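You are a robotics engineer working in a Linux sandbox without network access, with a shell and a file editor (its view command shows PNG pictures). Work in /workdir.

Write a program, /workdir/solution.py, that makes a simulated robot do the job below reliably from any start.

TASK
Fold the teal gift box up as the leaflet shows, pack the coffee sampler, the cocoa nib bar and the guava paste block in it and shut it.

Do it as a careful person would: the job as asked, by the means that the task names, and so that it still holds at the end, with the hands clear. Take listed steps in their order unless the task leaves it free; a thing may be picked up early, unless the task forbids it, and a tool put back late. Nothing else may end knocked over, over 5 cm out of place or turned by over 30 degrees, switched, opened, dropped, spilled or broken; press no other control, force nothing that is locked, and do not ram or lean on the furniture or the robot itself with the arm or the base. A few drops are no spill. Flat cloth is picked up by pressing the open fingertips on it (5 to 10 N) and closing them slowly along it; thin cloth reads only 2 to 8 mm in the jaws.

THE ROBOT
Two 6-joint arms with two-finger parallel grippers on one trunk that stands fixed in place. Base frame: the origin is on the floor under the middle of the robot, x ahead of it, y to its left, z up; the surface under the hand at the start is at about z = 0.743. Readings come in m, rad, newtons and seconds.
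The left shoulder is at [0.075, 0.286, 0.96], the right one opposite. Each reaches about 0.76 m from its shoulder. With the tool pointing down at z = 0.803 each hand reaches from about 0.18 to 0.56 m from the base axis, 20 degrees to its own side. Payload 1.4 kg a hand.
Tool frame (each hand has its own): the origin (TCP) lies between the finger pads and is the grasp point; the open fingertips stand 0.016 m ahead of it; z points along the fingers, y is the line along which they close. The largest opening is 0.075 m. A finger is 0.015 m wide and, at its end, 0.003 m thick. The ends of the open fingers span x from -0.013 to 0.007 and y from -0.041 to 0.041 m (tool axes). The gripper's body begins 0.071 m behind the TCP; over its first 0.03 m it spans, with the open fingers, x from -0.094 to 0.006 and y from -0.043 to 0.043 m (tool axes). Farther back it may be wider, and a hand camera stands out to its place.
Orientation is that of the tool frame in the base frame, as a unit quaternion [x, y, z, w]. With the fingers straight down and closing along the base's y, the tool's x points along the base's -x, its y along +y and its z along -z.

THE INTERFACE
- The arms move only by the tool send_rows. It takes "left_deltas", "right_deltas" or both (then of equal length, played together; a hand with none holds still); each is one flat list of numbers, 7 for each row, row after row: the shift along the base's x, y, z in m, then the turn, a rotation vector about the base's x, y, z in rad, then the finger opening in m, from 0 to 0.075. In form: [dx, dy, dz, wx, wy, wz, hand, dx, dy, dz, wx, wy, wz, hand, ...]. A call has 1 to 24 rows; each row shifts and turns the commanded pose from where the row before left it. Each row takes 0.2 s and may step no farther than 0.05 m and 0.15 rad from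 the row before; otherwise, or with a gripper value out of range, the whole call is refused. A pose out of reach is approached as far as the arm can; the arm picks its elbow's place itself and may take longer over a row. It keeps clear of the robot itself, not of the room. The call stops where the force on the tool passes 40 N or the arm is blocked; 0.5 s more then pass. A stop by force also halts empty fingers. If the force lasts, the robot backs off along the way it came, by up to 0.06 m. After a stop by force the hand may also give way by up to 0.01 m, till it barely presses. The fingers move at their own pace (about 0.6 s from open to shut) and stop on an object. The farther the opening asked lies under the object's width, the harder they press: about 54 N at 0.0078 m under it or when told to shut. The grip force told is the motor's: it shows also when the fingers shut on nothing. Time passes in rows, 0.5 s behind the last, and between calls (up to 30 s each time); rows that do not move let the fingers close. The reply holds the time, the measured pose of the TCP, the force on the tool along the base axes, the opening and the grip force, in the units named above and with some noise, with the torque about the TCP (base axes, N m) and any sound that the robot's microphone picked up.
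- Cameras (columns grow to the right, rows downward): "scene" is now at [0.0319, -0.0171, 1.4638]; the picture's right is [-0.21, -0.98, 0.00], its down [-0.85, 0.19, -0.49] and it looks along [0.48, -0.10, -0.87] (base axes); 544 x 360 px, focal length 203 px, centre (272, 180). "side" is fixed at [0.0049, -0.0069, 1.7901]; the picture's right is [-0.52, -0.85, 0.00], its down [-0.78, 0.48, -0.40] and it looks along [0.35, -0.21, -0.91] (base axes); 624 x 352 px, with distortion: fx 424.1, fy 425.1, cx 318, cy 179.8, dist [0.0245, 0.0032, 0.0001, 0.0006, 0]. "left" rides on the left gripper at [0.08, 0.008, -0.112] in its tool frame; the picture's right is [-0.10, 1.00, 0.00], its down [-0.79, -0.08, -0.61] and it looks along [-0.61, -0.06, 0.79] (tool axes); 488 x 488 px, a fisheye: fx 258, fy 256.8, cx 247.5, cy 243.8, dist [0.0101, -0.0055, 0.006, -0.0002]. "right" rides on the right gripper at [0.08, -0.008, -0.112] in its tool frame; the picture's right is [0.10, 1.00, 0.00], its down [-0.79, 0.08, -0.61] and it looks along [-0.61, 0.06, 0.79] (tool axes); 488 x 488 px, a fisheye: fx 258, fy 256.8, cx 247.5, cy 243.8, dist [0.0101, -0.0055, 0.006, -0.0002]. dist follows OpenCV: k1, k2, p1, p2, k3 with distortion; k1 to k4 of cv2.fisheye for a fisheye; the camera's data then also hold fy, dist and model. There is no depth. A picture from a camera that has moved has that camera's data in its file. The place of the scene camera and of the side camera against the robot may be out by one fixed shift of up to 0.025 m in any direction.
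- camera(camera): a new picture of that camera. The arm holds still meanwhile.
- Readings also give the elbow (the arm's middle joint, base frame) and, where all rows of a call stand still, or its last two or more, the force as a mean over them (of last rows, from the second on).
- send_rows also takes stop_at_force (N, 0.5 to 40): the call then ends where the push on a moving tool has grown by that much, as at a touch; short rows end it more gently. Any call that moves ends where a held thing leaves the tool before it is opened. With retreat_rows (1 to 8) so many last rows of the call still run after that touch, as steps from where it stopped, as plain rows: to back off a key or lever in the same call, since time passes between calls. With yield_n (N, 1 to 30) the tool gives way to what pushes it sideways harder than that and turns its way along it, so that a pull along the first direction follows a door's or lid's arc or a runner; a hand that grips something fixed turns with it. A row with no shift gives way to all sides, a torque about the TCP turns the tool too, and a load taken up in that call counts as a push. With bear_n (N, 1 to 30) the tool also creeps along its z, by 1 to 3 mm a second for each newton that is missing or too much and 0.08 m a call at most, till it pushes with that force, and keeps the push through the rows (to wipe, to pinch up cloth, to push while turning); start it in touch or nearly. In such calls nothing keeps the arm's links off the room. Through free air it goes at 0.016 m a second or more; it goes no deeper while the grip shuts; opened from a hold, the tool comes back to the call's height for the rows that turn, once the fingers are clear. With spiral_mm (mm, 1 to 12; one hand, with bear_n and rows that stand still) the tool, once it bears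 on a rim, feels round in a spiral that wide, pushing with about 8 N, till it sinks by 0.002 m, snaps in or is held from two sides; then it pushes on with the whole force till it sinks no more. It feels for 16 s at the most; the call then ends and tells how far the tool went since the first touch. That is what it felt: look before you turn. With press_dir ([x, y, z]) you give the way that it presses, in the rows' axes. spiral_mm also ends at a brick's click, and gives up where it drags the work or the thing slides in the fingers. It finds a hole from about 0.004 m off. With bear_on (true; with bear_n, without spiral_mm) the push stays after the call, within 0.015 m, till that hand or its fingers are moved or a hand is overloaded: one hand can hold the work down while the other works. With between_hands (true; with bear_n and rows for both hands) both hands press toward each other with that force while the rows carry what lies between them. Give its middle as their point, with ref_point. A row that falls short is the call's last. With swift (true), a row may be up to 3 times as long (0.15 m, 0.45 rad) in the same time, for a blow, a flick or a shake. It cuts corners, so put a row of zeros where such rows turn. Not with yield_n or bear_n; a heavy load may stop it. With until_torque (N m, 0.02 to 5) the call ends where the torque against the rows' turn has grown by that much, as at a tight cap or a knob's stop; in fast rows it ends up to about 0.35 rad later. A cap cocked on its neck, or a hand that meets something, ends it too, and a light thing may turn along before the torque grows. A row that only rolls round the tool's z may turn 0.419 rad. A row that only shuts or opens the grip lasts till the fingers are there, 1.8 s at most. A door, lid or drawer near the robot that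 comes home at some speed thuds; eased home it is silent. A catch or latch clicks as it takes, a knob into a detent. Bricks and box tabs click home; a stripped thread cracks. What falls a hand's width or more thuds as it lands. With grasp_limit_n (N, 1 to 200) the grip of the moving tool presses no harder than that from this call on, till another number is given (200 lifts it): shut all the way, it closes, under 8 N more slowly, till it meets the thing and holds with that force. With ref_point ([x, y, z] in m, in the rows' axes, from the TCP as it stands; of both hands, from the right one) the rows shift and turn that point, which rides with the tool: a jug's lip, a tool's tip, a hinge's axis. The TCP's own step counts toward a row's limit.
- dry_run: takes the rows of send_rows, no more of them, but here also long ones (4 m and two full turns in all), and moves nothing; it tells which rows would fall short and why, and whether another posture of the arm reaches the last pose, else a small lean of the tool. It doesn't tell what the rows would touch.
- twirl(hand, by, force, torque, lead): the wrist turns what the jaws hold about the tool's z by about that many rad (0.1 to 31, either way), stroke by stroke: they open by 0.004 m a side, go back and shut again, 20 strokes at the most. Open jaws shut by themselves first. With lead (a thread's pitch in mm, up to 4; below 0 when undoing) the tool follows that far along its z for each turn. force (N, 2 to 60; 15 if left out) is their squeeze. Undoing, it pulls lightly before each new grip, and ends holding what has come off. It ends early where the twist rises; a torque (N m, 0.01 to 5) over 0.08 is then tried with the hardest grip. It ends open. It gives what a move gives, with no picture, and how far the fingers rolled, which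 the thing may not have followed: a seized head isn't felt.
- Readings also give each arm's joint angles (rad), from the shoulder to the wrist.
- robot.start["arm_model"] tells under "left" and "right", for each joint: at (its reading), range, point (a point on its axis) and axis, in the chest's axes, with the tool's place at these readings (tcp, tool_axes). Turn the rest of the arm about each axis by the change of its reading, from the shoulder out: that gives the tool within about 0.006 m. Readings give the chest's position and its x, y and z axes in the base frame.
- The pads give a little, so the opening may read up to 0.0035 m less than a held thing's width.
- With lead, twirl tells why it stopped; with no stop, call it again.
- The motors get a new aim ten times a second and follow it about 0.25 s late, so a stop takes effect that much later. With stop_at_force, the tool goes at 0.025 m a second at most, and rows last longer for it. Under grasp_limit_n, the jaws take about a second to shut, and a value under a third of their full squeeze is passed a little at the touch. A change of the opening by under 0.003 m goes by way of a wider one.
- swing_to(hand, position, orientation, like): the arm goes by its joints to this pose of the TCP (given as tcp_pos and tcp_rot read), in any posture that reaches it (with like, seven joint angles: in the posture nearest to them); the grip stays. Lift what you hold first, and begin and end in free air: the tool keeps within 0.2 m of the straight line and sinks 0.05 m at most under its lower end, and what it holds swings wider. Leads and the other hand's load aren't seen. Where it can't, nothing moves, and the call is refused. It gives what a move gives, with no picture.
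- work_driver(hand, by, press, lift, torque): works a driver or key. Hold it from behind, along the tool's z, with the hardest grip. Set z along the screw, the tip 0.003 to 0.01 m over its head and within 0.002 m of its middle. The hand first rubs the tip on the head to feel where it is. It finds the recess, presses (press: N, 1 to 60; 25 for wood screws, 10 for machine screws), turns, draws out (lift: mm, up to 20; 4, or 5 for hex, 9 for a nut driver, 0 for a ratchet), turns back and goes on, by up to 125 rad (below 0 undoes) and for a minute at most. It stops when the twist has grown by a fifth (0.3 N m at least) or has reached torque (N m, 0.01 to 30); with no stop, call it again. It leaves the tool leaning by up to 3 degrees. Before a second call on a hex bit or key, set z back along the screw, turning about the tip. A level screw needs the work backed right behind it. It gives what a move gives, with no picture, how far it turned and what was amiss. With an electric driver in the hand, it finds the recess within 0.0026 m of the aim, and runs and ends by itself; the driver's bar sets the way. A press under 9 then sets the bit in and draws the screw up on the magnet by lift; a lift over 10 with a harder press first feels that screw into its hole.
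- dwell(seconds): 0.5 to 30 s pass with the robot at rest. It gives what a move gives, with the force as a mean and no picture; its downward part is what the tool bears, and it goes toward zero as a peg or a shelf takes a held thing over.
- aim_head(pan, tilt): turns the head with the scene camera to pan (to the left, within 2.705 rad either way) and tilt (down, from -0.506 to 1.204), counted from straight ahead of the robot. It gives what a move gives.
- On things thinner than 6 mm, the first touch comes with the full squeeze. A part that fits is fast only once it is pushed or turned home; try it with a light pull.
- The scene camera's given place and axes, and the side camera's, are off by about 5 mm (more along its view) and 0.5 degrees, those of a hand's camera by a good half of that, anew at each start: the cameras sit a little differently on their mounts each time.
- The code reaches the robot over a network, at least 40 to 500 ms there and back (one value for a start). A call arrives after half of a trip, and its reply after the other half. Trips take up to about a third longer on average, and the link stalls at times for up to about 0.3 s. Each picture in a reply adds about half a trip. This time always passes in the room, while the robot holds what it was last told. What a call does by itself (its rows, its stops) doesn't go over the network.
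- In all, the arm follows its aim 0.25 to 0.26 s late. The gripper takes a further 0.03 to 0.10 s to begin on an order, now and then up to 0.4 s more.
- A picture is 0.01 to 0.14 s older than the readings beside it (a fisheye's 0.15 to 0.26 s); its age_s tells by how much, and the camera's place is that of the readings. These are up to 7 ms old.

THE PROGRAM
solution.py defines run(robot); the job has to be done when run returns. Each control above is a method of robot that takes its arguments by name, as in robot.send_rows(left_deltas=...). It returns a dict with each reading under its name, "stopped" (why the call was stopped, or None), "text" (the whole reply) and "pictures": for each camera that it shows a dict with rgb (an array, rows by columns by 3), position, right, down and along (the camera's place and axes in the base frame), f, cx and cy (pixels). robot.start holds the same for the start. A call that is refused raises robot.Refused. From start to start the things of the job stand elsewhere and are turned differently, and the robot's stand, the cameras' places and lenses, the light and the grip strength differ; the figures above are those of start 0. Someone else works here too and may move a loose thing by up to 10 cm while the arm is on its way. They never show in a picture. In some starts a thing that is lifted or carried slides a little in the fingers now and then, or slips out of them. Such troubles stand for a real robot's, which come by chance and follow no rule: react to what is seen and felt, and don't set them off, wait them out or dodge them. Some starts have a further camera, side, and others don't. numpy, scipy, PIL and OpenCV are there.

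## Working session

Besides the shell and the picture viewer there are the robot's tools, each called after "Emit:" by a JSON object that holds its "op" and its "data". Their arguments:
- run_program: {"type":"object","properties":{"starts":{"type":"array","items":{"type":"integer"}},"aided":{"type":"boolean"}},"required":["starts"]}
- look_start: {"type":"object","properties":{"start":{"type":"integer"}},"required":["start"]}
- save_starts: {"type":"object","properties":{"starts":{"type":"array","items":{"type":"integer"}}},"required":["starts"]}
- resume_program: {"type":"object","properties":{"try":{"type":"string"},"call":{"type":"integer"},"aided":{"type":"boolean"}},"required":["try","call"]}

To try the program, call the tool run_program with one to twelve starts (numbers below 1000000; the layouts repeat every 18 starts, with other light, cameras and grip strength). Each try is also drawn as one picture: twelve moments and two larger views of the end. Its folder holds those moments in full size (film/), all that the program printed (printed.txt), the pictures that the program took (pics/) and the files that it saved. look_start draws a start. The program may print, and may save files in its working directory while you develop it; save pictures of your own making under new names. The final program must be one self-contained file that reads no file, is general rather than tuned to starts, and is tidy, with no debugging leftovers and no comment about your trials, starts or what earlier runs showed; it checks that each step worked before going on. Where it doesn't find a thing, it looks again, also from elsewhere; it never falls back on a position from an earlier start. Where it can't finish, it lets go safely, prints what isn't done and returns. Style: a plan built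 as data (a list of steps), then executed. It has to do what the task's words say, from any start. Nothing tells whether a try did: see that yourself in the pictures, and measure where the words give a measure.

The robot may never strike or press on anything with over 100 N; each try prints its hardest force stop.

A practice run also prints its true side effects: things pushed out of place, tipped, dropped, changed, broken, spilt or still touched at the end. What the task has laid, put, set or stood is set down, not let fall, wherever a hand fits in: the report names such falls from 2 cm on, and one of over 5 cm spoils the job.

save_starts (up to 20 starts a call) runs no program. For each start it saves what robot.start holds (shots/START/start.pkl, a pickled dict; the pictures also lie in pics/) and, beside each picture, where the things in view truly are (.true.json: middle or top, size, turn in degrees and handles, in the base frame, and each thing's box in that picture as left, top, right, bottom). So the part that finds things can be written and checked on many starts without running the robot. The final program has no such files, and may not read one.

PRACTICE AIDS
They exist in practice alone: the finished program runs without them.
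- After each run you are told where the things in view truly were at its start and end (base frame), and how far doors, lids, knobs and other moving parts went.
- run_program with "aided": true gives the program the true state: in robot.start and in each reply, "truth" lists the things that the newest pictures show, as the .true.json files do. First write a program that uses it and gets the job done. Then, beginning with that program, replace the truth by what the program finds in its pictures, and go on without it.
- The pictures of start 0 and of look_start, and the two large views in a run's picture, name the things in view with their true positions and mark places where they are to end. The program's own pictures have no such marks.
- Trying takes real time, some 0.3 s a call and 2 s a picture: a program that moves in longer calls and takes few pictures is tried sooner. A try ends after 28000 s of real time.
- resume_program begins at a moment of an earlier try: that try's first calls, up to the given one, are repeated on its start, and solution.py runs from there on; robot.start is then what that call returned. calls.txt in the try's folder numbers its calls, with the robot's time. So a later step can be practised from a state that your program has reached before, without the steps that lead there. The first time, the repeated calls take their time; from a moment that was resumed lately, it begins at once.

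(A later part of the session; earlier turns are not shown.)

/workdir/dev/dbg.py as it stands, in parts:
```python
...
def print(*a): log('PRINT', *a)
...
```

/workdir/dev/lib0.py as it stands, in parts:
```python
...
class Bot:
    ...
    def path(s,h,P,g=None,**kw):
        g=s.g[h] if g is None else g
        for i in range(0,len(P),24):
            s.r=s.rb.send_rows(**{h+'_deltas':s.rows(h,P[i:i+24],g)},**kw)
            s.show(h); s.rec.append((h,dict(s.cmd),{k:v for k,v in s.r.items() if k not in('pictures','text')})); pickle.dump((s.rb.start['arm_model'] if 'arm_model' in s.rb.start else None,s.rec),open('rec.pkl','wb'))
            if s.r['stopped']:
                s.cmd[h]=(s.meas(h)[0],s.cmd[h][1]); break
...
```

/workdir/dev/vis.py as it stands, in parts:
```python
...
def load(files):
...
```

```bash
cd /workdir/runs; for s in 36 44 49 50; do echo "### $s"; sed -n '/== 18a/,/== 20a/p' 071_start$s/log.txt | grep -v "^PRINT" | cut -c1-150 | awk '/palm|open/{printf "%s ", $2 "(" $5 " " $(NF-2) " " $(NF-1) " " $NF ")"; p=1; next} {if(p)print ""; p=0; print}' ; done
```

```text
### 36
== 18a roll the right side wall over the ears call 424 t=923
  430 front wall r[ 41 -66  38] g2 F[ 4 -2  1] box[419  -8 -92] RBE=84 RI=26 RO=47 RT=1
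  437 ear l[91 34 39] g2 F[-4 -6  4] box[419  -8 -92] 
  442 square l[92 28 29] g2 F[-1 -5 19] box[423  -8 -92] back=84 front=92
  443 square r[ 43 -55  38] g3 F[ 4 -6  7] box[423  -8 -92] 
  449 raised r[ 94 -14  87] g0 F[ 2  1 -4] box[424  -8 -93] RBE=89 RO=89
  450 spread r[120  -6  57] g54 F[ 2 -1  5] box[420  -4 -96] LBE=94 LFE=95 RBE=98 RI=45 RT=13
  451 half r[97 -9 49] g49 F[ 3 -4  3] box[420  -4 -96] front=86 RBE=93 RI=51 RT=61
  453 rolled r[ 99 -13  25] g35 F[-3  2  2] box[421  -4 -96] RBE=89 RFE=89 RI=58 RT=94
  456 squeezed [95. 25. 27.] g8.5 gf54.4 F[ 0.  2. -0.] t=70.1 i=110.0 heard=0
  !457 t=990 heard: click, click
palm10(23.] t=79.8 i=100.5 heard=2) palm18(19.] t=79.9 i=100.4 heard=2) palm21(14.] t=80.8 i=99.6 heard=2) palm21(15.] t=80.8 i=99.5 heard=2) palm21(15.] t=80.8 i=99.5 heard=2) open(17.] t=81.0 i=98.3 heard=2) 
 look (425, 0.89, 1582) [437.  15. -85.] err[-1.   0.1 -0.2] front=87(86) back=86 LFE=84(90) LBE=96(91) LO=43(39) RFE=90(90) RO=90(90) RT=90(81) RI=90
== 19a roll the left side wall over the ears call 469 t=1011
-- bring [415.   0. -90.]
  477 front wall l[ 42 -64  39] g2 F[ 0  3 -1] box[434  14 -85] LBE=91 LFE=90 LO=40 RI=98
 look (465, 0.91, 1576) [416.  -0. -89.] err[ 0.1  1.4 -0.2] LFE=84(90) LBE=96(91) RT=90(81) RI=90(98)
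  493 front wall r[ 41 -63  40] g2 F[ 2 -2  1] box[413  -2 -89] RT=81
  498 raised l[ 96 -11  78] g0 F[-3 -2 -2] box[413  -2 -89] front=90 LO=90
  499 spread l[134   2  52] g54 F[-8 -3  9] box[414  -3 -90] LBE=96 LFE=98 LI=26 LT=22
  500 half l[95 -6 43] g49 F[-5 -5  3] box[414  -4 -90] LBE=91 LFE=90 LI=34 LT=85
  502 rolled l[ 97 -10  21] g36 F[ 2 -1  4] box[414  -4 -90] LI=54 LT=98
  !504 t=1079 stopped in row 4 (left hand): the held thing left the tool; the commanded pose is now the measured one
  505 squeezed [90. 26. 23.] g8.2 gf54.1 F[ 2. -5. -3.] t=71.0 i=109.1 heard=2
palm10(20.] t=72.0 i=108.1 heard=2) palm18(15.] t=77.6 i=102.7 heard=2) 
  !508 t=1086 heard: click, click
palm21(12.] t=82.5 i=97.8 heard=4) palm21(12.] t=90.1 i=90.3 heard=4) palm21(12.] t=90.5 i=89.9 heard=4) open(20.] t=90.5 i=88.8 heard=4) 
 look (356, 0.88, 1420) [422.  -3. -91.] err[-0.3  0.3  0.1] front=93(90) LFE=90(90) LBE=90(90) LO=90(90) LT=90(90) LI=90(89) RT=90(82) RI=90(98)
== 20a pack the coffee sampler call 518 t=1104
### 44
== 18a roll the right side wall over the ears call 430 t=848
  439 front wall r[ 41 -65  39] g2 F[0 1 0] box[436 -10 -93] RBE=84 RI=18 RO=45 RT=1
  449 ear l[92 35 38] g2 F[-2 -2  4] box[436 -10 -93] 
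  454 square l[92 24 26] g2 F[ 1 -4 18] box[437 -10 -93] back=85 front=92
  455 square r[ 44 -58  38] g3 F[ 6 -9  5] box[437 -10 -93] 
  461 raised r[ 95 -14  85] g0 F[ 2  0 -4] box[439 -11 -93] LO=46 RBE=89 RO=89
  462 spread r[123  -5  58] g54 F[3 1 4] box[439 -10 -93] RBE=95 RI=37 RT=17
  463 half r[100 -10  49] g48 F[ 4 -4  2] box[439 -10 -93] RBE=92 RI=34 RT=78
  465 rolled r[100 -13  30] g35 F[0 0 5] box[439 -10 -93] RFE=93 RI=53 RT=94
  468 squeezed [93. 24. 26.] g8.5 gf27.5 F[ 2.  4. -2.] t=68.7 i=111.3 heard=0
palm10(22.] t=69.2 i=110.8 heard=0) palm18(16.] t=70.4 i=109.7 heard=0) palm21(15.] t=71.3 i=108.8 heard=0) palm21(15.] t=72.1 i=108.0 heard=0) palm21(15.] t=72.9 i=107.3 heard=0) 
  !474 t=920 heard: click, click
open(18.] t=92.7 i=86.6 heard=2) 
 look (456, 0.9, 1683) [430.  11. -87.] err[-1.9  0.5  0.2] front=94(91) back=84(85) LO=43(39) RO=90(90) RT=90(93) RI=90(87)
== 19a roll the left side wall over the ears call 481 t=933
  489 front wall r[ 41 -57  41] g2 F[-1  3  0] box[444  10 -88] tilt1 z0.746 RFE=90 RI=87
  494 raised l[98 -7 76] g0 F[-2  0 -2] box[443  10 -87] tilt1 z0.746 LO=90
  495 spread l[138   9  50] g54 F[-7 -1  5] box[445   5 -89] LBE=95 LFE=99 LT=8
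  496 half l[127  10  70] g48 F[-13  -7  20] box[450  -4 -91] LBE=102 LFE=115 LT=16
  498 rolled l[116   7  70] g34 F[-6 -8 30] box[450  -4 -91] LFE=112
  !499 t=968 stopped in row 4 (left hand): the force on the tool passed its limit at 40 N (the readings are from after the 
TROUBLE Trouble('stopped in row 4 (left hand): the force on the tool passed its limit at 40 N (the readings  ['side_wall:1405', 'press_home:1378', 'go
  499 exc l[115  26  55] g32 F[ 0  3 -1] box[452  -5 -91] LBE=92 LFE=96 LI=24 LT=10
  500 exc r[ 53 -54  38] g2 F[0 1 1] box[452  -5 -91] 
 look (393, 0.89, 1859) [452. -87. -74.] err[-0.5  4.6  0.4] front=87(90) LO=51 LT=5
== 19b roll the left side wall over the ears call 517 t=993
-- bring [415.   0. -90.]
  526 front wall l[ 41 -65  39] g2 F[1 2 0] box[464 -94 -76] tilt1 z0.745 LFE=89 LI=18 LO=51 LT=6
 look (402, 0.88, 1551) [410.  -2. -91.] err[-1.6  1.3  0.1] LFE=95(89)
  541 front wall r[ 42 -62  39] g2 F[ 0 -3  2] box[419  -3 -91] 
  546 raised l[ 90 -14  85] g0 F[-1  5 -3] box[419  -3 -91] LI=21 LO=90 LT=10
  547 spread l[113  -3  59] g54 F[-3 -2  4] box[419  -3 -91] LI=36 LT=25
  548 half l[96 -8 49] g48 F[-4 -4  3] box[419  -3 -91] LFE=92 LT=74
  550 rolled l[ 97 -11  31] g35 F[ 0 -1  6] box[419  -3 -91] LI=51 LT=94
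  !552 t=1059 stopped in row 4 (left hand): the held thing left the tool; the commanded pose is now the measured one
  553 squeezed [90. 24. 24.] g8.8 gf38.0 F[ 1. -3. -1.] t=68.3 i=111.7 heard=2
palm10(19.] t=69.0 i=111.0 heard=2) palm18(14.] t=69.5 i=110.6 heard=2) palm21(12.] t=69.9 i=110.1 heard=2) palm21(12.] t=70.0 i=110.0 heard=2) palm21(12.] t=70.1 i=110.0 heard=2) open(22.] t=69.6 i=109.0 heard=2) 
  561 squeezed [91. 26. 23.] g7.9 gf59.2 F[ 2. -3.  1.] t=69.1 i=111.0 heard=2
palm10(18.] t=69.9 i=110.1 heard=2) palm18(15.] t=71.8 i=108.3 heard=2) palm21(11.] t=77.7 i=102.5 heard=2) 
  !565 t=1077 heard: click, click
palm21(11.] t=84.2 i=96.2 heard=4) palm21(11.] t=85.6 i=94.8 heard=4) open(20.] t=89.5 i=89.9 heard=4) 
 look (350, 0.87, 1427) [418.  -6. -93.] err[-2.   1.2 -0.6] LFE=90(90) LBE=90(90) LO=90(90) LT=90(90) LI=90(90)
== 20a pack the coffee sampler call 574 t=1092
### 49
== 18a roll the right side wall over the ears call 580 t=1284
  587 front wall r[ 42 -66  38] g2 F[-2  1  0] box[425  -7 -90] RBE=86 RI=25 RO=49 RT=2
  595 ear l[91 34 37] g2 F[-2 -3  5] box[424  -7 -90] LO=47
  600 square l[93 26 27] g2 F[ 0 -5 16] box[425  -7 -90] tilt2 z0.747 back=89 front=92
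  601 square r[ 44 -60  40] g2 F[ 4 -9  8] box[425  -7 -90] tilt2 z0.747 
  607 raised r[ 94 -14  84] g0 F[ 2 -1 -2] box[426  -6 -91] LBE=92 RBE=90 RO=90
  608 spread r[123  -9  55] g53 F[ 5 -7  6] box[422  -3 -94] LFE=96 RI=45 RT=19
  609 half r[100  -7  50] g49 F[ 2 -2  2] box[428  -4 -91] front=89 LFE=92 RFE=92 RI=59 RO=85 RT=59
  611 rolled r[ 99 -13  25] g35 F[0 1 4] box[428  -4 -91] RI=74 RO=88 RT=79
  614 squeezed [93. 24. 24.] g8.8 gf57.3 F[0. 0. 0.] t=69.7 i=110.4 heard=0
palm10(20.] t=72.2 i=107.9 heard=0) 
  !616 t=1363 heard: click, click
palm18(13.] t=79.6 i=100.7 heard=2) palm21(10.] t=81.1 i=99.2 heard=2) palm21(9.] t=81.5 i=98.8 heard=2) palm21(9.] t=81.8 i=98.5 heard=2) open(18.] t=82.9 i=96.5 heard=2) 
 look (424, 0.89, 1487) [437.  13. -85.] err[ 0.5 -2.   0.1] front=89(88) back=89 LO=45(40) RO=90(90) RT=90(83) RI=90(96)
== 19a roll the left side wall over the ears call 627 t=1385
-- bring [415.   0. -90.]
  634 front wall l[ 43 -63  39] g2 F[0 1 1] box[435  12 -84] LBE=90 LO=42 RI=96
 look (470, 0.92, 1502) [417.   3. -89.] err[-0.4 -0.   0.7] RT=90(83) RI=90(96)
  652 front wall r[ 41 -62  41] g2 F[ 2 -3  1] box[417   1 -89] RT=83
  657 raised l[95 -8 77] g0 F[-2 -1 -3] box[417   1 -89] LO=90
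  658 spread l[135   8  52] g54 F[-8  1  8] box[421  -5 -90] LT=9
  659 half l[122  30  71] g47 F[-12  -3  13] box[425 -11 -92] front=91 LBE=107 LFE=106 LT=58
  661 rolled l[108  29  72] g34 F[-5 -5 24] box[425 -11 -92] LBE=104 LI=10 LT=96
  664 squeezed [78. 50. 40.] g8.5 gf56.7 F[ 1. -2.  2.] t=70.6 i=109.5 heard=2
  !665 t=1464 heard: click, click
palm10(37.] t=79.8 i=100.5 heard=4) palm18(30.] t=79.9 i=100.4 heard=4) palm21(22.] t=90.3 i=90.1 heard=4) palm21(22.] t=90.3 i=90.1 heard=4) palm21(22.] t=90.3 i=90.1 heard=4) open(25.] t=90.3 i=89.1 heard=4) 
 look (364, 0.9, 1326) [427.  -8. -93.] err[-0.2 -1.5  0.8] LBE=90(90) LO=90(90) LT=90(90) LI=90(89) RT=90(82) RI=90(97)
== 20a pack the coffee sampler call 677 t=1487
### 50
== 18a roll the right side wall over the ears call 613 t=1184
  621 front wall r[ 41 -67  40] g2 F[1 0 0] box[433  -9 -90] RBE=85 RI=25 RO=48 RT=2
  631 ear l[91 34 40] g2 F[ 0 -1  2] box[433  -9 -90] 
  636 square l[92 24 27] g2 F[-1 -5 16] box[433  -9 -90] tilt1 z0.746 back=86 front=92
  637 square r[ 43 -60  41] g3 F[ 2 -8  8] box[433  -9 -90] tilt1 z0.746 
  643 raised r[ 96 -14  84] g0 F[ 3 -4 -2] box[434  -8 -91] RBE=90 RO=89
  644 spread r[125  -6  57] g54 F[1 0 5] box[431  -5 -93] LBE=94 LFE=95 RBE=96 RI=42 RT=13
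  645 half r[98 -7 49] g48 F[ 3 -4  4] box[431  -4 -94] RBE=92 RI=48 RT=65
  647 rolled r[ 99 -12  25] g34 F[0 1 4] box[431  -4 -94] front=86 RFE=89 RI=60 RT=93
  650 squeezed [98. 26. 26.] g8.8 gf54.4 F[1. 0. 1.] t=70.5 i=109.6 heard=0
  !651 t=1252 heard: click, click
palm10(20.] t=79.7 i=100.6 heard=2) palm18(15.] t=79.8 i=100.5 heard=2) palm21(12.] t=79.8 i=100.5 heard=2) palm21(11.] t=79.8 i=100.5 heard=2) palm21(12.] t=79.8 i=100.5 heard=2) open(19.] t=80.3 i=99.0 heard=2) 
 look (433, 0.9, 1704) [442.  14. -83.] err[-1.7  0.9 -0.2] front=86(86) back=87 LO=41(38) RFE=90(90) RO=90(90) RT=90(80) RI=90(99)
== 19a roll the left side wall over the ears call 663 t=1271
-- bring [415.   0. -90.]
  670 front wall l[ 42 -63  41] g2 F[ 0 -1  0] box[446  13 -83] LBE=90 LFE=89 LO=38 RI=99
 look (412, 0.88, 1665) [418.   3. -89.] err[-0.9  1.6  0. ] RT=90(80) RI=90(99)
  685 front wall r[ 42 -64  38] g2 F[ 3 -3  1] box[422   1 -89] RT=80
  690 raised l[95 -7 78] g0 F[-2 -1 -4] box[422   1 -89] front=91 LO=90
  691 spread l[133   3  52] g54 F[-7 -2  8] box[422   0 -89] LFE=92 LI=38 LT=21
  692 half l[95 -1 43] g49 F[-1  2  3] box[422   0 -90] LI=49 LT=70
  694 rolled l[98 -8 18] g35 F[2 1 3] box[422   0 -90] LI=57 LT=98
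  697 squeezed [88. 31. 22.] g8.5 gf54.5 F[-2. -1.  3.] t=68.7 i=111.3 heard=2
  !698 t=1335 heard: click, click
palm10(18.] t=80.5 i=99.8 heard=4) palm18(13.] t=81.3 i=99.1 heard=4) palm21(11.] t=91.5 i=88.9 heard=4) palm21(11.] t=91.5 i=88.9 heard=4) palm21(11.] t=91.5 i=88.9 heard=4) open(21.] t=91.7 i=87.7 heard=4) 
 look (322, 0.86, 1494) [420.  -8. -91.] err[-1.4  1.   0.2] front=91(91) LBE=90(90) LO=90(90) LT=90(92) LI=90(88) RT=90(81) RI=90(98)
== 20a pack the coffee sampler call 710 t=1354
```

```bash
cd /workdir/runs; cat > ../dev/tr.py <<'P'
import pickle,sys,os
def key(n): return n.replace('teal gift box ', '').replace(' wall top', ' top').replace(' wall', '').replace('lid wing', 'wing').replace(' flap', '')
def short(n): return ''.join(w[0] for w in n.split()).upper() if ' ' in n else n
for f in sys.argv[1:]:
    d=pickle.load(open(f,'rb')); T=d.get('truth') or []
    b=[t for t in T if t['name']=='teal gift box']
    print(f[4:11],os.path.basename(f)[4:-4], b and (b[0]['tilt'],b[0]['centre'][2]), ' '.join(sorted(f"{short(key(t['name']))}={t['now']:.0f}" for t in T if 'now' in t and abs(t['now'])>2)))
P
for s in 36 37 38 39 44 49 50; do python3 ../dev/tr.py $(ls 071_start$s/shot*_17a_scene.pkl | tail -1) $(ls 071_start$s/shot*_square_scene.pkl | head -1); done; for s in 36 37 38 39 44 49 50; do echo "## $s"; sed -n '/== 10a/,/== 16a/p' 071_start$s/log.txt | grep -E "look|bring" | cut -c1-140; done
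```

```text
start36 085_17a_scene (0, 0.744) LFE=90 LI=19 LO=49 RBE=84 RFE=101 RI=26 RO=47
start36 086_square_scene (0, 0.745) LBE=90 LFE=90 LI=19 LO=49 RBE=84 RFE=101 RO=47 back=84 front=92
start37 094_17a_scene (0, 0.744) LBE=87 LFE=93 LI=27 LO=46 RFE=98 RI=22 RO=46 RT=3
start37 095_square_scene (0, 0.745) LBE=90 LFE=91 LI=27 LO=45 RBE=86 RFE=97 RO=46 RT=3 front=92
start38 094_17a_scene (0, 0.744) LBE=84 LFE=94 LI=19 LO=47 RFE=98 RI=26 RO=47
start38 095_square_scene (0, 0.745) LBE=88 LFE=93 LI=19 LO=47 RBE=88 RFE=97 RO=47 front=92
start39 085_17a_scene (0, 0.744) LFE=95 LI=23 LO=46 RBE=87 RFE=101 RI=14 RO=50
start39 086_square_scene (2, 0.746) LBE=89 LFE=95 LI=23 LO=46 RBE=87 RFE=101 RO=49 front=92
start44 084_17a_scene (0, 0.744) LBE=92 LFE=89 LI=17 LO=48 RBE=84 RI=18 RO=46
start44 085_square_scene (0, 0.745) LBE=91 LFE=88 LI=17 LO=48 RBE=84 RFE=103 RO=45 back=85 front=92
start49 099_17a_scene (0, 0.744) LBE=90 LFE=90 LI=19 LO=50 RFE=94 RI=25 RO=49
start49 100_square_scene (2, 0.747) LBE=91 LFE=91 LI=19 LO=47 RBE=86 RFE=94 RO=49 back=89 front=92
start50 108_17a_scene (0, 0.744) LBE=90 LFE=92 LI=25 LO=48 RFE=102 RI=25 RO=48
start50 109_square_scene (1, 0.746) LBE=90 LFE=91 LI=25 LO=47 RBE=85 RFE=102 RO=48 back=86 front=92
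## 36
 look (468, 0.89, 2159) [330.  -7. -91.] err[-2.4  0.7 -0.3] front=100(79) back=4(22) lid=-6 LFE=1(-6) RFE=1(-6) RO=4(1)
 look (506, 0.91, 2146) [409.  -1. -91.] err[-0.7  1.  -0.4] back=81 lid=2 LFE=-0(-6) RFE=1(-6) RO=-1(0)
 look (602, 0.9, 2456) [410.  -1. -91.] err[-1.2 -0.3 -0.3] front=83(79) back=66(67) LFE=-6(-6) LBE=93(91) RFE=-6(-6)
 look (624, 0.93, 2427) [418.  -6. -91.] err[-0.2  1.  -0.3] RBE=88(84)
 look (595, 0.92, 2398) [418.  -6. -91.] err[ 0.6 -0.5  0.3] front=87(84) LFE=93(90)
 look (598, 0.91, 2380) [419.  -5. -92.] err[-0.2  1.4  0.2] RFE=103(101)
## 37
 look (214, 0.82, 2009) [325.  -8. -92.] err[-0.9 -0.1  0.2] front=98(80)
 look (539, 0.92, 2474) [408.   0. -91.] err[-0.4  2.1  0.4] front=83 back=80 RW=-2(-1) RO=-1(-4)
 look (553, 0.91, 2597) [409.  -0. -90.] err[-0.9  0.6  0.6] back=67(67) LBE=92(87)
 look (562, 0.92, 2567) [411.   0. -90.] err[-0.1  2.1  0.7] LBE=92(87) RBE=90(86)
 look (550, 0.91, 2535) [412.  -2. -91.] err[0.  0.1 0.3] front=87(84) LFE=95(93) LBE=92(87)
 look (555, 0.91, 2512) [413.   1. -91.] err[-0.5  2.3  0.4] RFE=93(98)
## 38
 look (501, 0.91, 2116) [322.  -3. -90.] err[-3.4  1.5 -0.1] front=102(79) back=5(23) lid=-7 LO=3(0) RO=4(0)
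 look (537, 0.92, 2121) [405.  -3. -90.] err[-2.6  0.7 -0.1] front=84 back=79 lid=1 RO=0(0)
 look (599, 0.91, 2229) [408.  -4. -90.] err[ 0.2 -0.6  0.1] back=63(64) LBE=89(85)
 look (611, 0.92, 2195) [409.  -4. -90.] err[0.4 0.9 0.2] back=68(68) RBE=91(88)
 look (590, 0.91, 2153) [409.  -5. -90.] err[ 0.8 -0.3 -0.3] front=87(84) LFE=96(94)
 look (594, 0.91, 2142) [409.  -3. -90.] err[ 0.3  1.3 -0. ] RFE=94(98)
## 39
 look (512, 0.87, 2253) [322.  -3. -91.] err[-4.4  0.  -0.2] front=102(79) back=5(23) lid=-7 LO=4(0) RO=4(0)
 look (566, 0.92, 2406) [408.  -4. -90.] err[-3.1  0.2 -0.6] front=83 back=79 lid=3 RO=1(0)
 look (597, 0.92, 2572) [413.  -2. -90.] err[-0.8 -1.1 -0.5] back=63(63) LBE=86(84)
 look (608, 0.93, 2545) [413.  -0. -90.] err[-0.8  0.6 -0.5] RBE=90(87)
 look (592, 0.91, 2493) [414.  -4. -91.] err[-1.  -1.  -0.8] front=88(85) LFE=95(95)
 look (576, 0.91, 2491) [413.  -2. -91.] err[-0.7  0.7 -0.5] RFE=97(101)
## 44
-- bring [372.   0. -90.]
 look (648, 0.92, 2938) [369.   1. -89.] err[-1.5  0.9 -0.1] 
 look (478, 0.9, 2150) [325.  -7. -91.] err[-4.2  2.3 -0.3] front=103(79) back=7(25) lid=-10 LO=4(-0) RW=-2 RO=4(1)
 look (586, 0.93, 2362) [412.  -3. -92.] err[-2.3  1.1  0.4] front=83 back=80 lid=2 LO=1(0) RO=0(-0)
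 look (601, 0.93, 2442) [413.  -4. -92.] err[-1.9  0.1 -0.6] back=67(68) LBE=96(92)
 look (597, 0.92, 2480) [419.  -7. -92.] err[-1.1  1.6 -0.6] RBE=86(84)
 look (575, 0.92, 2419) [418.  -9. -92.] err[-2.6  0.4 -0.6] front=88(85) LFE=85(89)
 look (580, 0.93, 2421) [421.  -7. -92.] err[-1.1  1.8  0.2] RFE=98(103)
## 49
 look (444, 0.9, 2251) [319. -11. -90.] err[-2.6 -0.4  0.5] front=103(88) back=5(22) lid=-7 LFE=-1(-10) LO=4(1) RFE=-2(-13) RO=2(0)
 look (574, 0.9, 2347) [388. -14. -86.] err[-1.1 -0.3 -0.3] front=82 back=72 lid=1 LFE=-9 LO=1(0) RFE=-9(-11)
-- bring [415.   0. -90.]
 look (619, 0.93, 2364) [416.  -3. -90.] err[ 0.3 -0.2  0.6] 
 look (617, 0.92, 2343) [418.  -3. -90.] err[ 0.1 -1.2  0.5] back=64(65) LBE=93(90)
 look (617, 0.92, 2293) [425.  -7. -90.] err[-0.4 -0.7  0.6] back=71(71) RBE=89(86)
 look (626, 0.92, 2327) [427.  -8. -90.] err[ 0.8 -2.   0.1] front=88(86) LFE=87(90)
 look (607, 0.93, 2296) [427.  -7. -90.] err[ 0.6 -0.7  0.4] front=83(82) RFE=96(94)
## 50
 look (195, 0.74, 2115) [334. -10. -91.] err[-1.8  2.  -0.1] front=97(80) LFE=-0(-5) RO=4(0)
 look (511, 0.86, 2420) [410.  -1. -90.] err[-3.1  0.5  0.1] front=73 back=80 LFE=-5(-5) LBE=1(1) RW=-1(-0) RO=-1(0)
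 look (538, 0.9, 2538) [412.  -2. -90.] err[-2.8 -0.9  0. ] back=66(67) LBE=94(90)
 look (577, 0.9, 2519) [420.  -5. -90.] err[-1.8  1.6  0.1] RFE=-6(-6) RBE=86(85)
 look (565, 0.91, 2501) [421.  -6. -90.] err[-2.1  0.2 -0. ] front=88(85) LFE=90(92)
 look (543, 0.91, 2451) [422.  -4. -90.] err[-1.2  1.7  0.3] RFE=104(102)
```

```bash
cd /workdir/runs; for s in 36 38 44; do echo "## $s"; sed -n '/== 11a/,/== 14a/p' 071_start$s/log.txt | grep -v look | cut -c1-140; done; echo; grep -h "parts that move" -r 071_start3[68]/printed.txt | head -2; python3 - <<'P'
import pickle,glob
for s in (38,39):
    for f in sorted(glob.glob(f'/workdir/runs/071_start{s}/shot*_1[3-7]a_*.pkl')):
        T=pickle.load(open(f,'rb'))['truth']; print(s,f[-17:-4],[round(t['now']) for t in T if t['name'].endswith('back wall')],end='; ')
P
```

```text
## 36
== 11a fold the back wall up call 254 t=518
  259 land r[116  54   1] g75 F[ 1 -4 16] box[325  -8 -92] tilt9 z0.755 back=15 RBE=7
  260 shut 69 r[115  59   0] g63 F[ 0  2 18] box[326  -8 -91] 
  261 risen 52 r[115  58   3] g56 F[-1  4  9] box[318  -8 -90] back=70
  263 take 60 l[131  74  35] g2 F[-4 -1  1] box[319  -8 -91] back=61
  269 both r[133  61  45] g2 F[1 1 1] box[323  -9 -92] tilt1 z0.746 RBE=-0
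  271 over r[133  25  33] g3 F[ 2 -1 12] box[402  -2 -91] tilt3 z0.747 LBE=-3 LW=3
== 12a fold the left back ear in call 279 t=584
  286 back top l[113  25  34] g0 F[-1  8 -6] box[407  -1 -91] back=80 front=79 LBE=71
  295 back top l[55 51 24] g0 F[1 0 3] box[407  -1 -91] back=67 LBE=156
== 13a fold the right back ear in call 304 t=646
  311 back top r[113  34  43] g0 F[-1 -4  1] box[414  -7 -91] back=75 LBE=91 RBE=78
  320 back top r[58 49 32] g0 F[-1  1  1] box[414  -7 -91] back=70 RBE=146
== 14a fold the left front ear in call 329 t=707
## 38
== 11a fold the back wall up call 307 t=641
  311 land r[117  54  -1] g75 F[ 2 -4 14] box[316  -3 -90] tilt9 z0.754 back=16 RBE=4
  312 shut 69 r[116  58  -2] g64 F[ 0  0 16] box[316  -3 -89] 
  313 risen 52 r[115  57   3] g55 F[0 5 9] box[309  -2 -89] back=69
  315 take 60 l[133  76  40] g3 F[-2  0  1] box[311  -1 -91] back=64
  321 both r[133  60  42] g2 F[0 1 2] box[312  -4 -90] tilt1 z0.747 RBE=1
  323 over r[134  25  32] g4 F[ 5 -1 14] box[398  -1 -91] tilt3 z0.747 RBE=-2
== 12a fold the left back ear in call 331 t=706
  338 back top l[114  26  37] g0 F[ 0 -9  4] box[403  -2 -90] back=76 front=79 LBE=70 RBE=2
  347 back top l[56 47 30] g0 F[1 0 2] box[403  -2 -90] back=62 LBE=145 LFE=-3
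== 13a fold the right back ear in call 356 t=768
  362 back top r[114  37  41] g0 F[ 3  0 -2] box[404  -3 -90] back=74 LBE=84 RBE=66
  371 back top r[59 52 30] g0 F[-3  4 -4] box[404  -3 -90] back=69 RBE=152
== 14a fold the left front ear in call 380 t=828
## 44
== 11a fold the back wall up call 255 t=469
  262 land r[115  54   1] g75 F[ 2 -3 12] box[337 -10 -92] tilt12 z0.758 back=17 RBE=5
  263 shut 69 r[115  60   0] g60 F[ 3 -4 14] box[336 -10 -91] tilt3 z0.748 
  264 risen 52 r[113  54   1] g57 F[0 5 9] box[331 -11 -92] back=68 RFE=-3
  266 take 60 l[131  76  34] g2 F[-3  2  0] box[332 -11 -92] back=60
  272 both r[133  60  44] g2 F[0 0 2] box[337 -12 -93] LFE=-3 RBE=-2
  274 over r[135  27  35] g3 F[ 3  0 12] box[421  -9 -91] tilt4 z0.749 LW=3
== 12a fold the left back ear in call 282 t=532
  289 back top l[113  27  33] g0 F[-1  6 -3] box[426  -5 -92] back=80 front=79 LBE=69 RBE=2
  298 back top l[58 53 23] g0 F[ 0 -1  4] box[426  -5 -92] back=68 LBE=159
== 13a fold the right back ear in call 307 t=590
  314 back top r[113  35  44] g0 F[ 1 -5  3] box[432 -10 -93] LBE=92 RBE=74
  323 back top r[59 50 31] g0 F[-1  2 -1] box[432 -10 -93] RBE=144
== 14a fold the left front ear in call 332 t=647

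38 t080_13a_left []; 38 081_13a_right []; 38 082_13a_scene []; 38 t083_14a_left []; 38 084_14a_right []; 38 085_14a_scene []; 38 t086_15a_left []; 38 087_15a_right []; 38 088_15a_scene []; 38 t089_16a_left []; 38 090_16a_right []; 38 091_16a_scene []; 38 t092_17a_left []; 38 093_17a_right []; 38 094_17a_scene []; 39 t071_13a_left []; 39 072_13a_right []; 39 073_13a_scene []; 39 t074_14a_left []; 39 075_14a_right []; 39 076_14a_scene []; 39 t077_15a_left []; 39 078_15a_right []; 39 079_15a_scene []; 39 t080_16a_left []; 39 081_16a_right []; 39 082_16a_scene []; 39 t083_17a_left []; 39 084_17a_right []; 39 085_17a_scene []; 
```

```bash
cd /workdir/runs; echo "## 44"; sed -n '/== 23a/,$p' 071_start44/log.txt | cut -c1-160; echo "## 49";  sed -n '/== 23a/,/== 26c/p' 071_start49/log.txt | grep -v "^PRINT\| exc " | cut -c1-160; echo "## 50"; sed -n '/== 20a/,$p' 071_start50/log.txt | cut -c1-160; echo "## 36"; sed -n '/== 23a/,$p' 071_start36/log.txt | cut -c1-160
```

```text
## 44
== 23a fold the tuck call 658 t=1206
-- bring [347.   0. -90.]
  664 front wall r[ 41 -60  39] g2 F[ 2 -3  2] box[429  -9 -93] 
 look (353, 0.89, 1074) [347.  -1. -90.] err[ 0.1 -0.2 -0.8] 
  679 lid l[ 58  70 144] g2 F[-1 -1  6] box[359  -2 -91] LW=-2
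  691 top r[ 18  37 165] g0 F[-4  3  4] box[359  -5 -92] tilt1 z0.747 tuck=127
 look (367, 0.88, 1137) [350.  -3. -91.] err[-0.1  0.7 -0.4] tuck=73(76)
== 24a start the wings call 703 t=1291
  709 top r[ 87  40 110] g2 F[ 4  0 -1] box[373  -5 -92] LW=85 RW=84
 look (353, 0.88, 1130) [359.  -3. -91.] err[-1.1  0.8 -0.4] LW=48(48) RW=50(47)
== 25a fold the wings in call 717 t=1326
  731 top r[ 56  48 132] g17 F[ 1 -1  3] box[374  37 -95] back=88 LW=165 lid=4 RW=66 tuck=75
 look (337, 0.87, 1180) [ 363.   42. -100.] err[ 0.1 -1.2 -0.6] LW=80(78) RW=56(53)
== 25b fold the wings in call 740 t=1373
-- bring [347.   0. -90.]
  745 front wall r[ 41 -62  40] g2 F[ 5 -1  2] box[ 374   43 -100] lid=-1 RW=53
 look (352, 0.89, 1162) [343.   4. -90.] err[-0.9 -0.8 -0.1] 
  763 top r[ 56  51 135] g17 F[ 3 -3  1] box[361  26 -83] RW=96
 look (347, 0.89, 1152) [356.  43. -93.] err[-1.7 -0.3 -0.6] LW=84(82)
== 25c fold the wings in call 772 t=1438
-- bring [347.   0. -90.]
  777 front wall r[ 41 -61  39] g2 F[ 4 -3  0] box[368  43 -93] RW=54
 look (339, 0.88, 1174) [342.   2. -89.] err[-0.5 -0.9 -0.5] 
  794 top r[ 56  50 134] g17 F[ 3 -3  1] box[355  31 -91] RW=101
 look (352, 0.89, 1189) [345.  43. -98.] err[-1.6 -1.4 -0.1] 
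EXC Trouble('it did not work in 3 tries') ['perform:1687']
end t= 1501.3
## 49
== 23a fold the tuck call 773 t=1648
-- bring [347.   0. -90.]
  781 front wall r[ 42 -61  40] g3 F[0 1 0] box[431 -11 -92] 
 look (370, 0.89, 876) [351.  -1. -91.] err[ 0.7 -0.7 -0.3] RT=90(82) RI=90(97)
  796 lid l[ 58  64 146] g33 F[0 1 1] box[355   1 -94] LW=-7
  808 top r[ 29  45 159] g0 F[10  2  2] box[ 333   10 -107] LW=12 lid=3 tuck=48
 look (343, 0.87, 1040) [343.  -6. -95.] err[ 0.5 -1.5  0.2] tuck=41(26) LW=3(5) RT=90(82) RI=90(97)
== 23b fold the tuck call 820 t=1752
-- bring [347.   0. -90.]
  829 front wall l[ 41 -61  39] g2 F[ 0  3 -1] box[341  -6 -95] tilt1 z0.745 LW=5 lid=0
 look (344, 0.87, 1003) [345.   1. -90.] err[ 0.9 -0.3  0.8] tuck=40(26) RT=90(82) RI=90(97)
  844 lid l[ 59  63 144] g2 F[ 1 -2  4] box[343   0 -91] LW=2 tuck=26
  856 top r[ 35  14 145] g0 F[  8 -12  -3] box[352  -2 -92] tilt1 z0.747 tuck=120
 look (357, 0.89, 945) [355.  -1. -91.] err[-0.3 -0.8 -0.3] tuck=56(57) RT=90(82) RI=90(97)
== 23c fold the tuck call 868 t=1856
  876 lid l[ 56  60 145] g2 F[0 0 3] box[352  -3 -92] tuck=58
  888 top r[ 18  23 162] g0 F[ 0 -1  2] box[353  -2 -94] tuck=132
 look (402, 0.9, 1083) [356.  -4. -93.] err[ 0.5 -1.3 -0.1] tuck=74(77) RT=90(82) RI=90(97)
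== 24a start the wings call 900 t=1930
  906 top r[ 85  29 107] g2 F[ 9 -1  3] box[359   1 -95] LW=89 RW=81
 look (381, 0.86, 1138) [358.   0. -96.] err[ 0.7 -0.6  0.6] LW=53(51) RW=46(46) RT=90(82) RI=90(97)
== 25a fold the wings in call 914 t=1969
-- bring [347.   0. -90.]
  921 front wall l[ 43 -61  40] g3 F[0 1 0] box[356   0 -95] LW=51
 look (374, 0.86, 1152) [350.   0. -89.] err[ 0.4 -0.2  0.4] RT=90(82) RI=90(97)
  938 top r[ 55  44 131] g17 F[ 3 -4  3] box[345   5 -89] LW=158 RW=156 tuck=77
 look (379, 0.88, 1172) [348.   6. -90.] err[ 0.7 -0.5  0.4] LW=97(94) RW=95(93) RT=90(82) RI=90(97)
== 26a shut the lid call 947 t=2047
-- bring [378.   0. -90.]
  954 front wall l[ 42 -61  40] g2 F[2 1 1] box[347   6 -90] tilt1 z0.745 LW=93
 look (368, 0.84, 1178) [378.  -0. -90.] err[0.4 0.2 0.7] RT=90(82) RI=90(97)
  970 nipped r[  5  37 161] g30 F[ 0 -2  2] box[376  -2 -90] RW=93 tuck=141
  971 lid15 [-7.  2.  1.] r[  2  18 157] g30 F[-2  9  1] box[376  -2 -90] lid=9
  972 lid30 [ 0. -2. -6.] r[ -2 -11 149] g30 F[-2  6  1] box[362   2 -88] lid=15
  973 lid45 [-3. -4. -8.] r[ -4 -25 129] g30 F[-2  4  5] box[362   2 -88] lid=28 tuck=145
  974 lid58 [ 3. -3.  1.] r[ -3 -41  98] g30 F[1 1 8] box[362   2 -88] lid=50
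  975 lid68 [ 4. -1.  4.] r[ -1 -46  78] g30 F[-2  2  5] box[361   2 -88] lid=66 tuck=148
  976 lid73 [4. 0. 2.] r[  0 -47  72] g31 F[-2  1  4] box[362   1 -88] lid=71
  !977 t=2109 stopped in row 1 (right hand): the held thing left the tool; the commanded pose is now the measured one
  977 low [ 7. -4.  6.] r[ -5 -42  78] g33 F[-2  1  2] box[367   4 -88] lid=65 tuck=145
 look (96, 0.9, 466) [367.   5. -88.] err[-1.  -0.9  0.3] lid=83(64) tuck=140(142) RT=90(82) RI=90(97)
  983 landed l[ 63 -34  82] g0 F[-5  1 11] box[374 -12 -82] lid=80 tuck=136
  984 loose l[ 68 -37  81] g0 F[-1  1  0] box[374 -12 -82] tuck=123
  985 gone l[ 71 -41  80] g0 F[0 0 0] box[359 -28 -82] lid=47 tuck=88
  986 pressed l[ 82 -56  43] g0 F[-2  1  1] box[370 -44 -83] lid=64
 look (238, 0.85, 1101) [364. -44. -82.] err[-4.4  0.7  0.1] front=84(90) lid=50(46) tuck=90(88) RT=90(82) RI=90(97)
== 26b shut the lid call 993 t=2148
-- bring [378.   0. -90.]
  1003 front wall r[ 34 -22  66] g0 F[ 3  1 14] box[399  22 -80] lid=45
TROUBLE Trouble('the hand missed the front wall') ['carry_by_front:1089']
 look (260, 0.89, 933) [399.  22. -81.] err[-1.8 -3.8 -0.3] front=88(90) lid=46(45) LW=101(93) RT=90(81)
-- bring [378.   0. -90.]
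  1031 front wall r[  57 -113    9] g0 F[ 2 -2  1] box[409  29 -78] tuck=96
TROUBLE Trouble('the hand missed the front wall') ['carry_by_front:1089']
 look (301, 0.89, 1075) [411.  29. -79.] err[-0.2 -2.3 -0.1] LW=105(93) RT=90(81) RI=90(98)
-- bring [378.   0. -90.]
  1058 front wall l[ 25 -31  69] g0 F[ 1  0 10] box[458 -34 -82] tilt7 z0.752 tuck=87
TROUBLE Trouble('the hand missed the front wall') ['carry_by_front:1089']
 look (277, 0.92, 840) [455. -31. -82.] err[-2.1  1.6  0.7] LW=104(93) RW=91(93) RT=90(81) RI=90(98)
  1082 nipped r[  1 -30 116] g34 F[-1  5  0] box[474 -33 -82] lid=53 tuck=111
  1083 lid58 [ 4.  7. 13.] r[  6 -44  87] g28 F[-1  3  2] box[470 -36 -82] lid=72
  1084 lid68 [3. 5. 8.] r[  5 -48  74] g30 F[2 1 5] box[470 -36 -82] lid=77 tuck=103
  1085 lid73 [0. 1. 2.] r[  1 -45  71] g32 F[ 2 -1  3] box[473 -34 -82] 
  1085 low [11. 13. 19.] r[  1 -45  71] g32 F[ 2 -1  3] box[473 -34 -82] 
 look (119, 0.88, 297) [471. -34. -83.] err[-2.  -1.3 -0.3] lid=79(78) tuck=140(103) LW=104(93) RT=90(81) RI=90(98)
  1092 landed l[ 98 -83  28] g0 F[-1  0  4] box[475 -34 -83] lid=80 tuck=98
  1093 loose l[105 -86  28] g0 F[ 1  1 -1] box[476 -34 -83] lid=76
  1094 gone l[105 -86  28] g0 F[ 1  1 -2] box[476 -34 -83] 
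  1095 pressed l[113 -89  12] g0 F[-8 -5 13] box[490 -44 -85] lid=80
 look (198, 0.86, 706) [489. -43. -85.] err[-1.9 -0.2  0.2] lid=62(80) tuck=107(105) LW=104(93) RT=90(81) RI=90(98)
== 26c shut the lid call 1102 t=2357
## 50
== 20a pack the coffee sampler call 710 t=1354
  spot coffe 0.91 [234. 422.  39.] true[232 424  10  39]
  !717 t=1368 left hand out of reach, approached as far as the arm can: row 3 (row 3: the arm would meet the robot's body; s
  !718 t=1369 left hand out of reach, approached as far as the arm can: row 1 (row 1: the arm would meet the robot's body; s
  !719 t=1370 left hand out of reach, approached as far as the arm can: row 1 (row 1: the arm would meet the robot's body; s
  719 grip l[ 423 -191   24] g46 F[ 2 -3  3] box[424  -9 -91] 
  726 over l[43 -1 79] g0 F[-2 -4 -2] box[424  -9 -91] LI=88 LT=92
  730 down l[45  4 14] g0 F[2 1 2] box[424  -9 -91] 
  spot coffe 0.51 [425. -14.  92.] true[232 424  10  39]
  spot coffe 0.54 [410. -29. 273.] true[232 424  10  39]
 look (310, 0.84, 1458) [420.  -8. -91.] err[-1.6  0.4  0.2] RT=90(81) RI=90(98)
== 20b pack the coffee sampler call 742 t=1402
survey [('coffe', 0.93, array([231., 421.,  39.]), 'true[232 424  10  39]')]
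survey [('coffe', 0.93, array([231., 421.,  39.]), 'true[232 424  10  39]')]
  spot coffe 0.91 [233. 422.  39.] true[232 424  10  39]
  !757 t=1431 left hand out of reach, approached as far as the arm can: row 3 (row 3: the arm would meet the robot's body; s
  !758 t=1432 left hand out of reach, approached as far as the arm can: row 1 (row 1: the arm would meet the robot's body; s
  !759 t=1433 left hand out of reach, approached as far as the arm can: row 1 (row 1: the arm would meet the robot's body; s
  759 grip l[ 424 -192   28] g45 F[1 3 0] box[424  -9 -91] 
  766 over l[43 -1 78] g0 F[ 6  5 -1] box[424  -9 -91] 
  772 down l[44  6 15] g0 F[ 0 -1  2] box[424  -9 -91] 
  spot coffe 0.51 [424. -12.  93.] true[232 424  10  39]
  spot coffe 0.55 [411. -30. 273.] true[232 424  10  39]
 look (327, 0.87, 1469) [420.  -8. -91.] err[-1.7  0.9  0.2] RT=90(81) RI=90(98)
== 20c pack the coffee sampler call 784 t=1466
survey [('coffe', 0.93, array([231., 421.,  39.]), 'true[232 424  10  39]')]
survey [('coffe', 0.93, array([231., 421.,  39.]), 'true[232 424  10  39]')]
  spot coffe 0.92 [235. 424.  39.] true[232 424  10  39]
  !798 t=1494 left hand out of reach, approached as far as the arm can: row 2 (row 2: the arm would meet the robot's body; s
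  !799 t=1495 left hand out of reach, approached as far as the arm can: row 1 (row 1: the arm would meet the robot's body; s
  !800 t=1496 left hand out of reach, approached as far as the arm can: row 1 (row 1: the arm would meet the robot's body; s
  800 grip l[ 424 -194   29] g46 F[ 1 -2  2] box[424  -9 -91] 
  807 over l[42  0 81] g0 F[-5 -5 -2] box[424  -9 -91] 
  811 down l[43  4 14] g0 F[1 0 2] box[424  -9 -91] 
  spot coffe 0.51 [412. -18. 272.] true[232 424  10  39]
  spot coffe 0.55 [410. -29. 273.] true[232 424  10  39]
 look (324, 0.86, 1445) [420.  -8. -91.] err[-1.7  0.9  0.2] RT=90(81) RI=90(98)
== 20d pack the coffee sampler call 823 t=1528
survey [('coffe', 0.93, array([231., 421.,  39.]), 'true[232 424  10  39]')]
survey [('coffe', 0.93, array([231., 421.,  39.]), 'true[232 424  10  39]')]
  spot coffe 0.91 [235. 424.  39.] true[232 424  10  39]
  !838 t=1556 left hand out of reach, approached as far as the arm can: row 3 (row 3: the arm would meet the robot's body; s
  !839 t=1557 left hand out of reach, approached as far as the arm can: row 1 (row 1: the arm would meet the robot's body; s
  !840 t=1558 left hand out of reach, approached as far as the arm can: row 1 (row 1: the arm would meet the robot's body; s
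  840 grip l[ 425 -191   27] g49 F[ 2 -2  0] box[424  -9 -91] 
  847 over l[43 -3 79] g0 F[ 5  5 -3] box[424  -9 -91] 
  850 down l[45  2 15] g0 F[ 0 -2  2] box[424  -9 -91] 
  spot coffe 0.53 [411. -19. 273.] true[232 424  10  39]
  spot coffe 0.54 [411. -29. 273.] true[232 424  10  39]
 look (324, 0.87, 1443) [420.  -8. -91.] err[-1.4  0.8  0.1] RT=90(81) RI=90(98)
EXC Trouble('it did not work in 4 tries') ['perform:1687']
end t= 1589.4
## 36
== 23a fold the tuck call 608 t=1236
-- bring [347.   0. -90.]
  617 front wall l[ 41 -61  41] g2 F[-3 -4  0] box[418  -4 -91] 
 look (391, 0.88, 1115) [350.   3. -90.] err[ 0.9  1.7 -0. ] RT=90(82) RI=90(98)
  630 lid l[ 58  69 143] g2 F[-3  3  8] box[345   1 -90] LW=-1
  642 top r[ 22  35 164] g0 F[-2  2  4] box[345  -1 -91] tuck=127
 look (392, 0.85, 1218) [349.   0. -90.] err[0.4 0.2 0.3] tuck=72(75) RT=90(82) RI=90(98)
== 24a start the wings call 654 t=1331
  660 top r[ 89  37 108] g2 F[ 8 -1  3] box[352  -1 -91] LW=85 RW=84
 look (374, 0.84, 1190) [354.   0. -91.] err[-0.   1.1  0.3] LW=48(48) RW=49(48) RT=90(82) RI=90(98)
== 25a fold the wings in call 668 t=1367
  677 top r[ 53  49 133] g17 F[ 2 -4  2] box[347   3 -92] LW=158 RW=157 tuck=75
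 look (362, 0.86, 1198) [352.   3. -92.] err[ 0.2 -0.2 -0.4] LW=97(95) RW=98(94) RT=90(82) RI=90(98)
== 26a shut the lid call 686 t=1414
-- bring [378.   0. -90.]
  693 front wall l[ 41 -60  41] g3 F[-3 -2  1] box[350   2 -93] back=87 LW=95
 look (357, 0.84, 1201) [377.   0. -91.] err[0.5 0.9 0.3] RT=90(82) RI=90(98)
  704 nipped r[  4  45 159] g29 F[ 4 -7  0] box[371  -2 -91] RW=93 tuck=141
  705 lid15 [-2.  2.  2.] r[  2  15 156] g31 F[-2 10  1] box[356  -1 -91] lid=6 tuck=139
  706 lid30 [-1.  2. -6.] r[  2  -8 148] g31 F[-4  9  3] box[355   0 -91] back=91 lid=13
  707 lid45 [-6. -1. -7.] r[ -1 -20 128] g31 F[-1  4  4] box[355   0 -91] lid=24 tuck=146
  708 lid58 [ 3. -2.  1.] r[ -2 -39  99] g31 F[0 4 5] box[355   0 -91] lid=47
  709 lid68 [ 4. -1.  2.] r[ -1 -43  80] g31 F[0 0 6] box[354   0 -91] lid=62
  710 lid73 [4. 1. 4.] r[  1 -44  69] g31 F[ 3 -1  8] box[355   0 -91] lid=71
  712 low [ 8.  4. 11.] r[  0 -41  72] g31 F[ 1 -2  0] box[356   0 -91] tuck=150
 look (106, 0.85, 488) [356.   0. -93.] err[-3.7  0.  -1.7] lid=76(68) tuck=140(145) RT=90(82) RI=90(98)
  717 landed l[ 61 -20  99] g0 F[0 2 6] box[359  -1 -87] tuck=147
  718 loose l[ 65 -29  85] g0 F[1 3 5] box[357   4 -84] lid=79 tuck=133
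  719 gone l[ 70 -37  78] g0 F[ 0 -1  2] box[357   7 -81] lid=84 tuck=96
  720 pressed l[ 73 -43  64] g0 F[-2 -2 14] box[356   8 -80] lid=91 tuck=91
 look (267, 0.86, 1037) [360.   9. -80.] err[ 0.2  1.7 -0.5] lid=90(90) tuck=87(90) RT=90(82) RI=90(98)
FINISHED
end t= 1502.2
```

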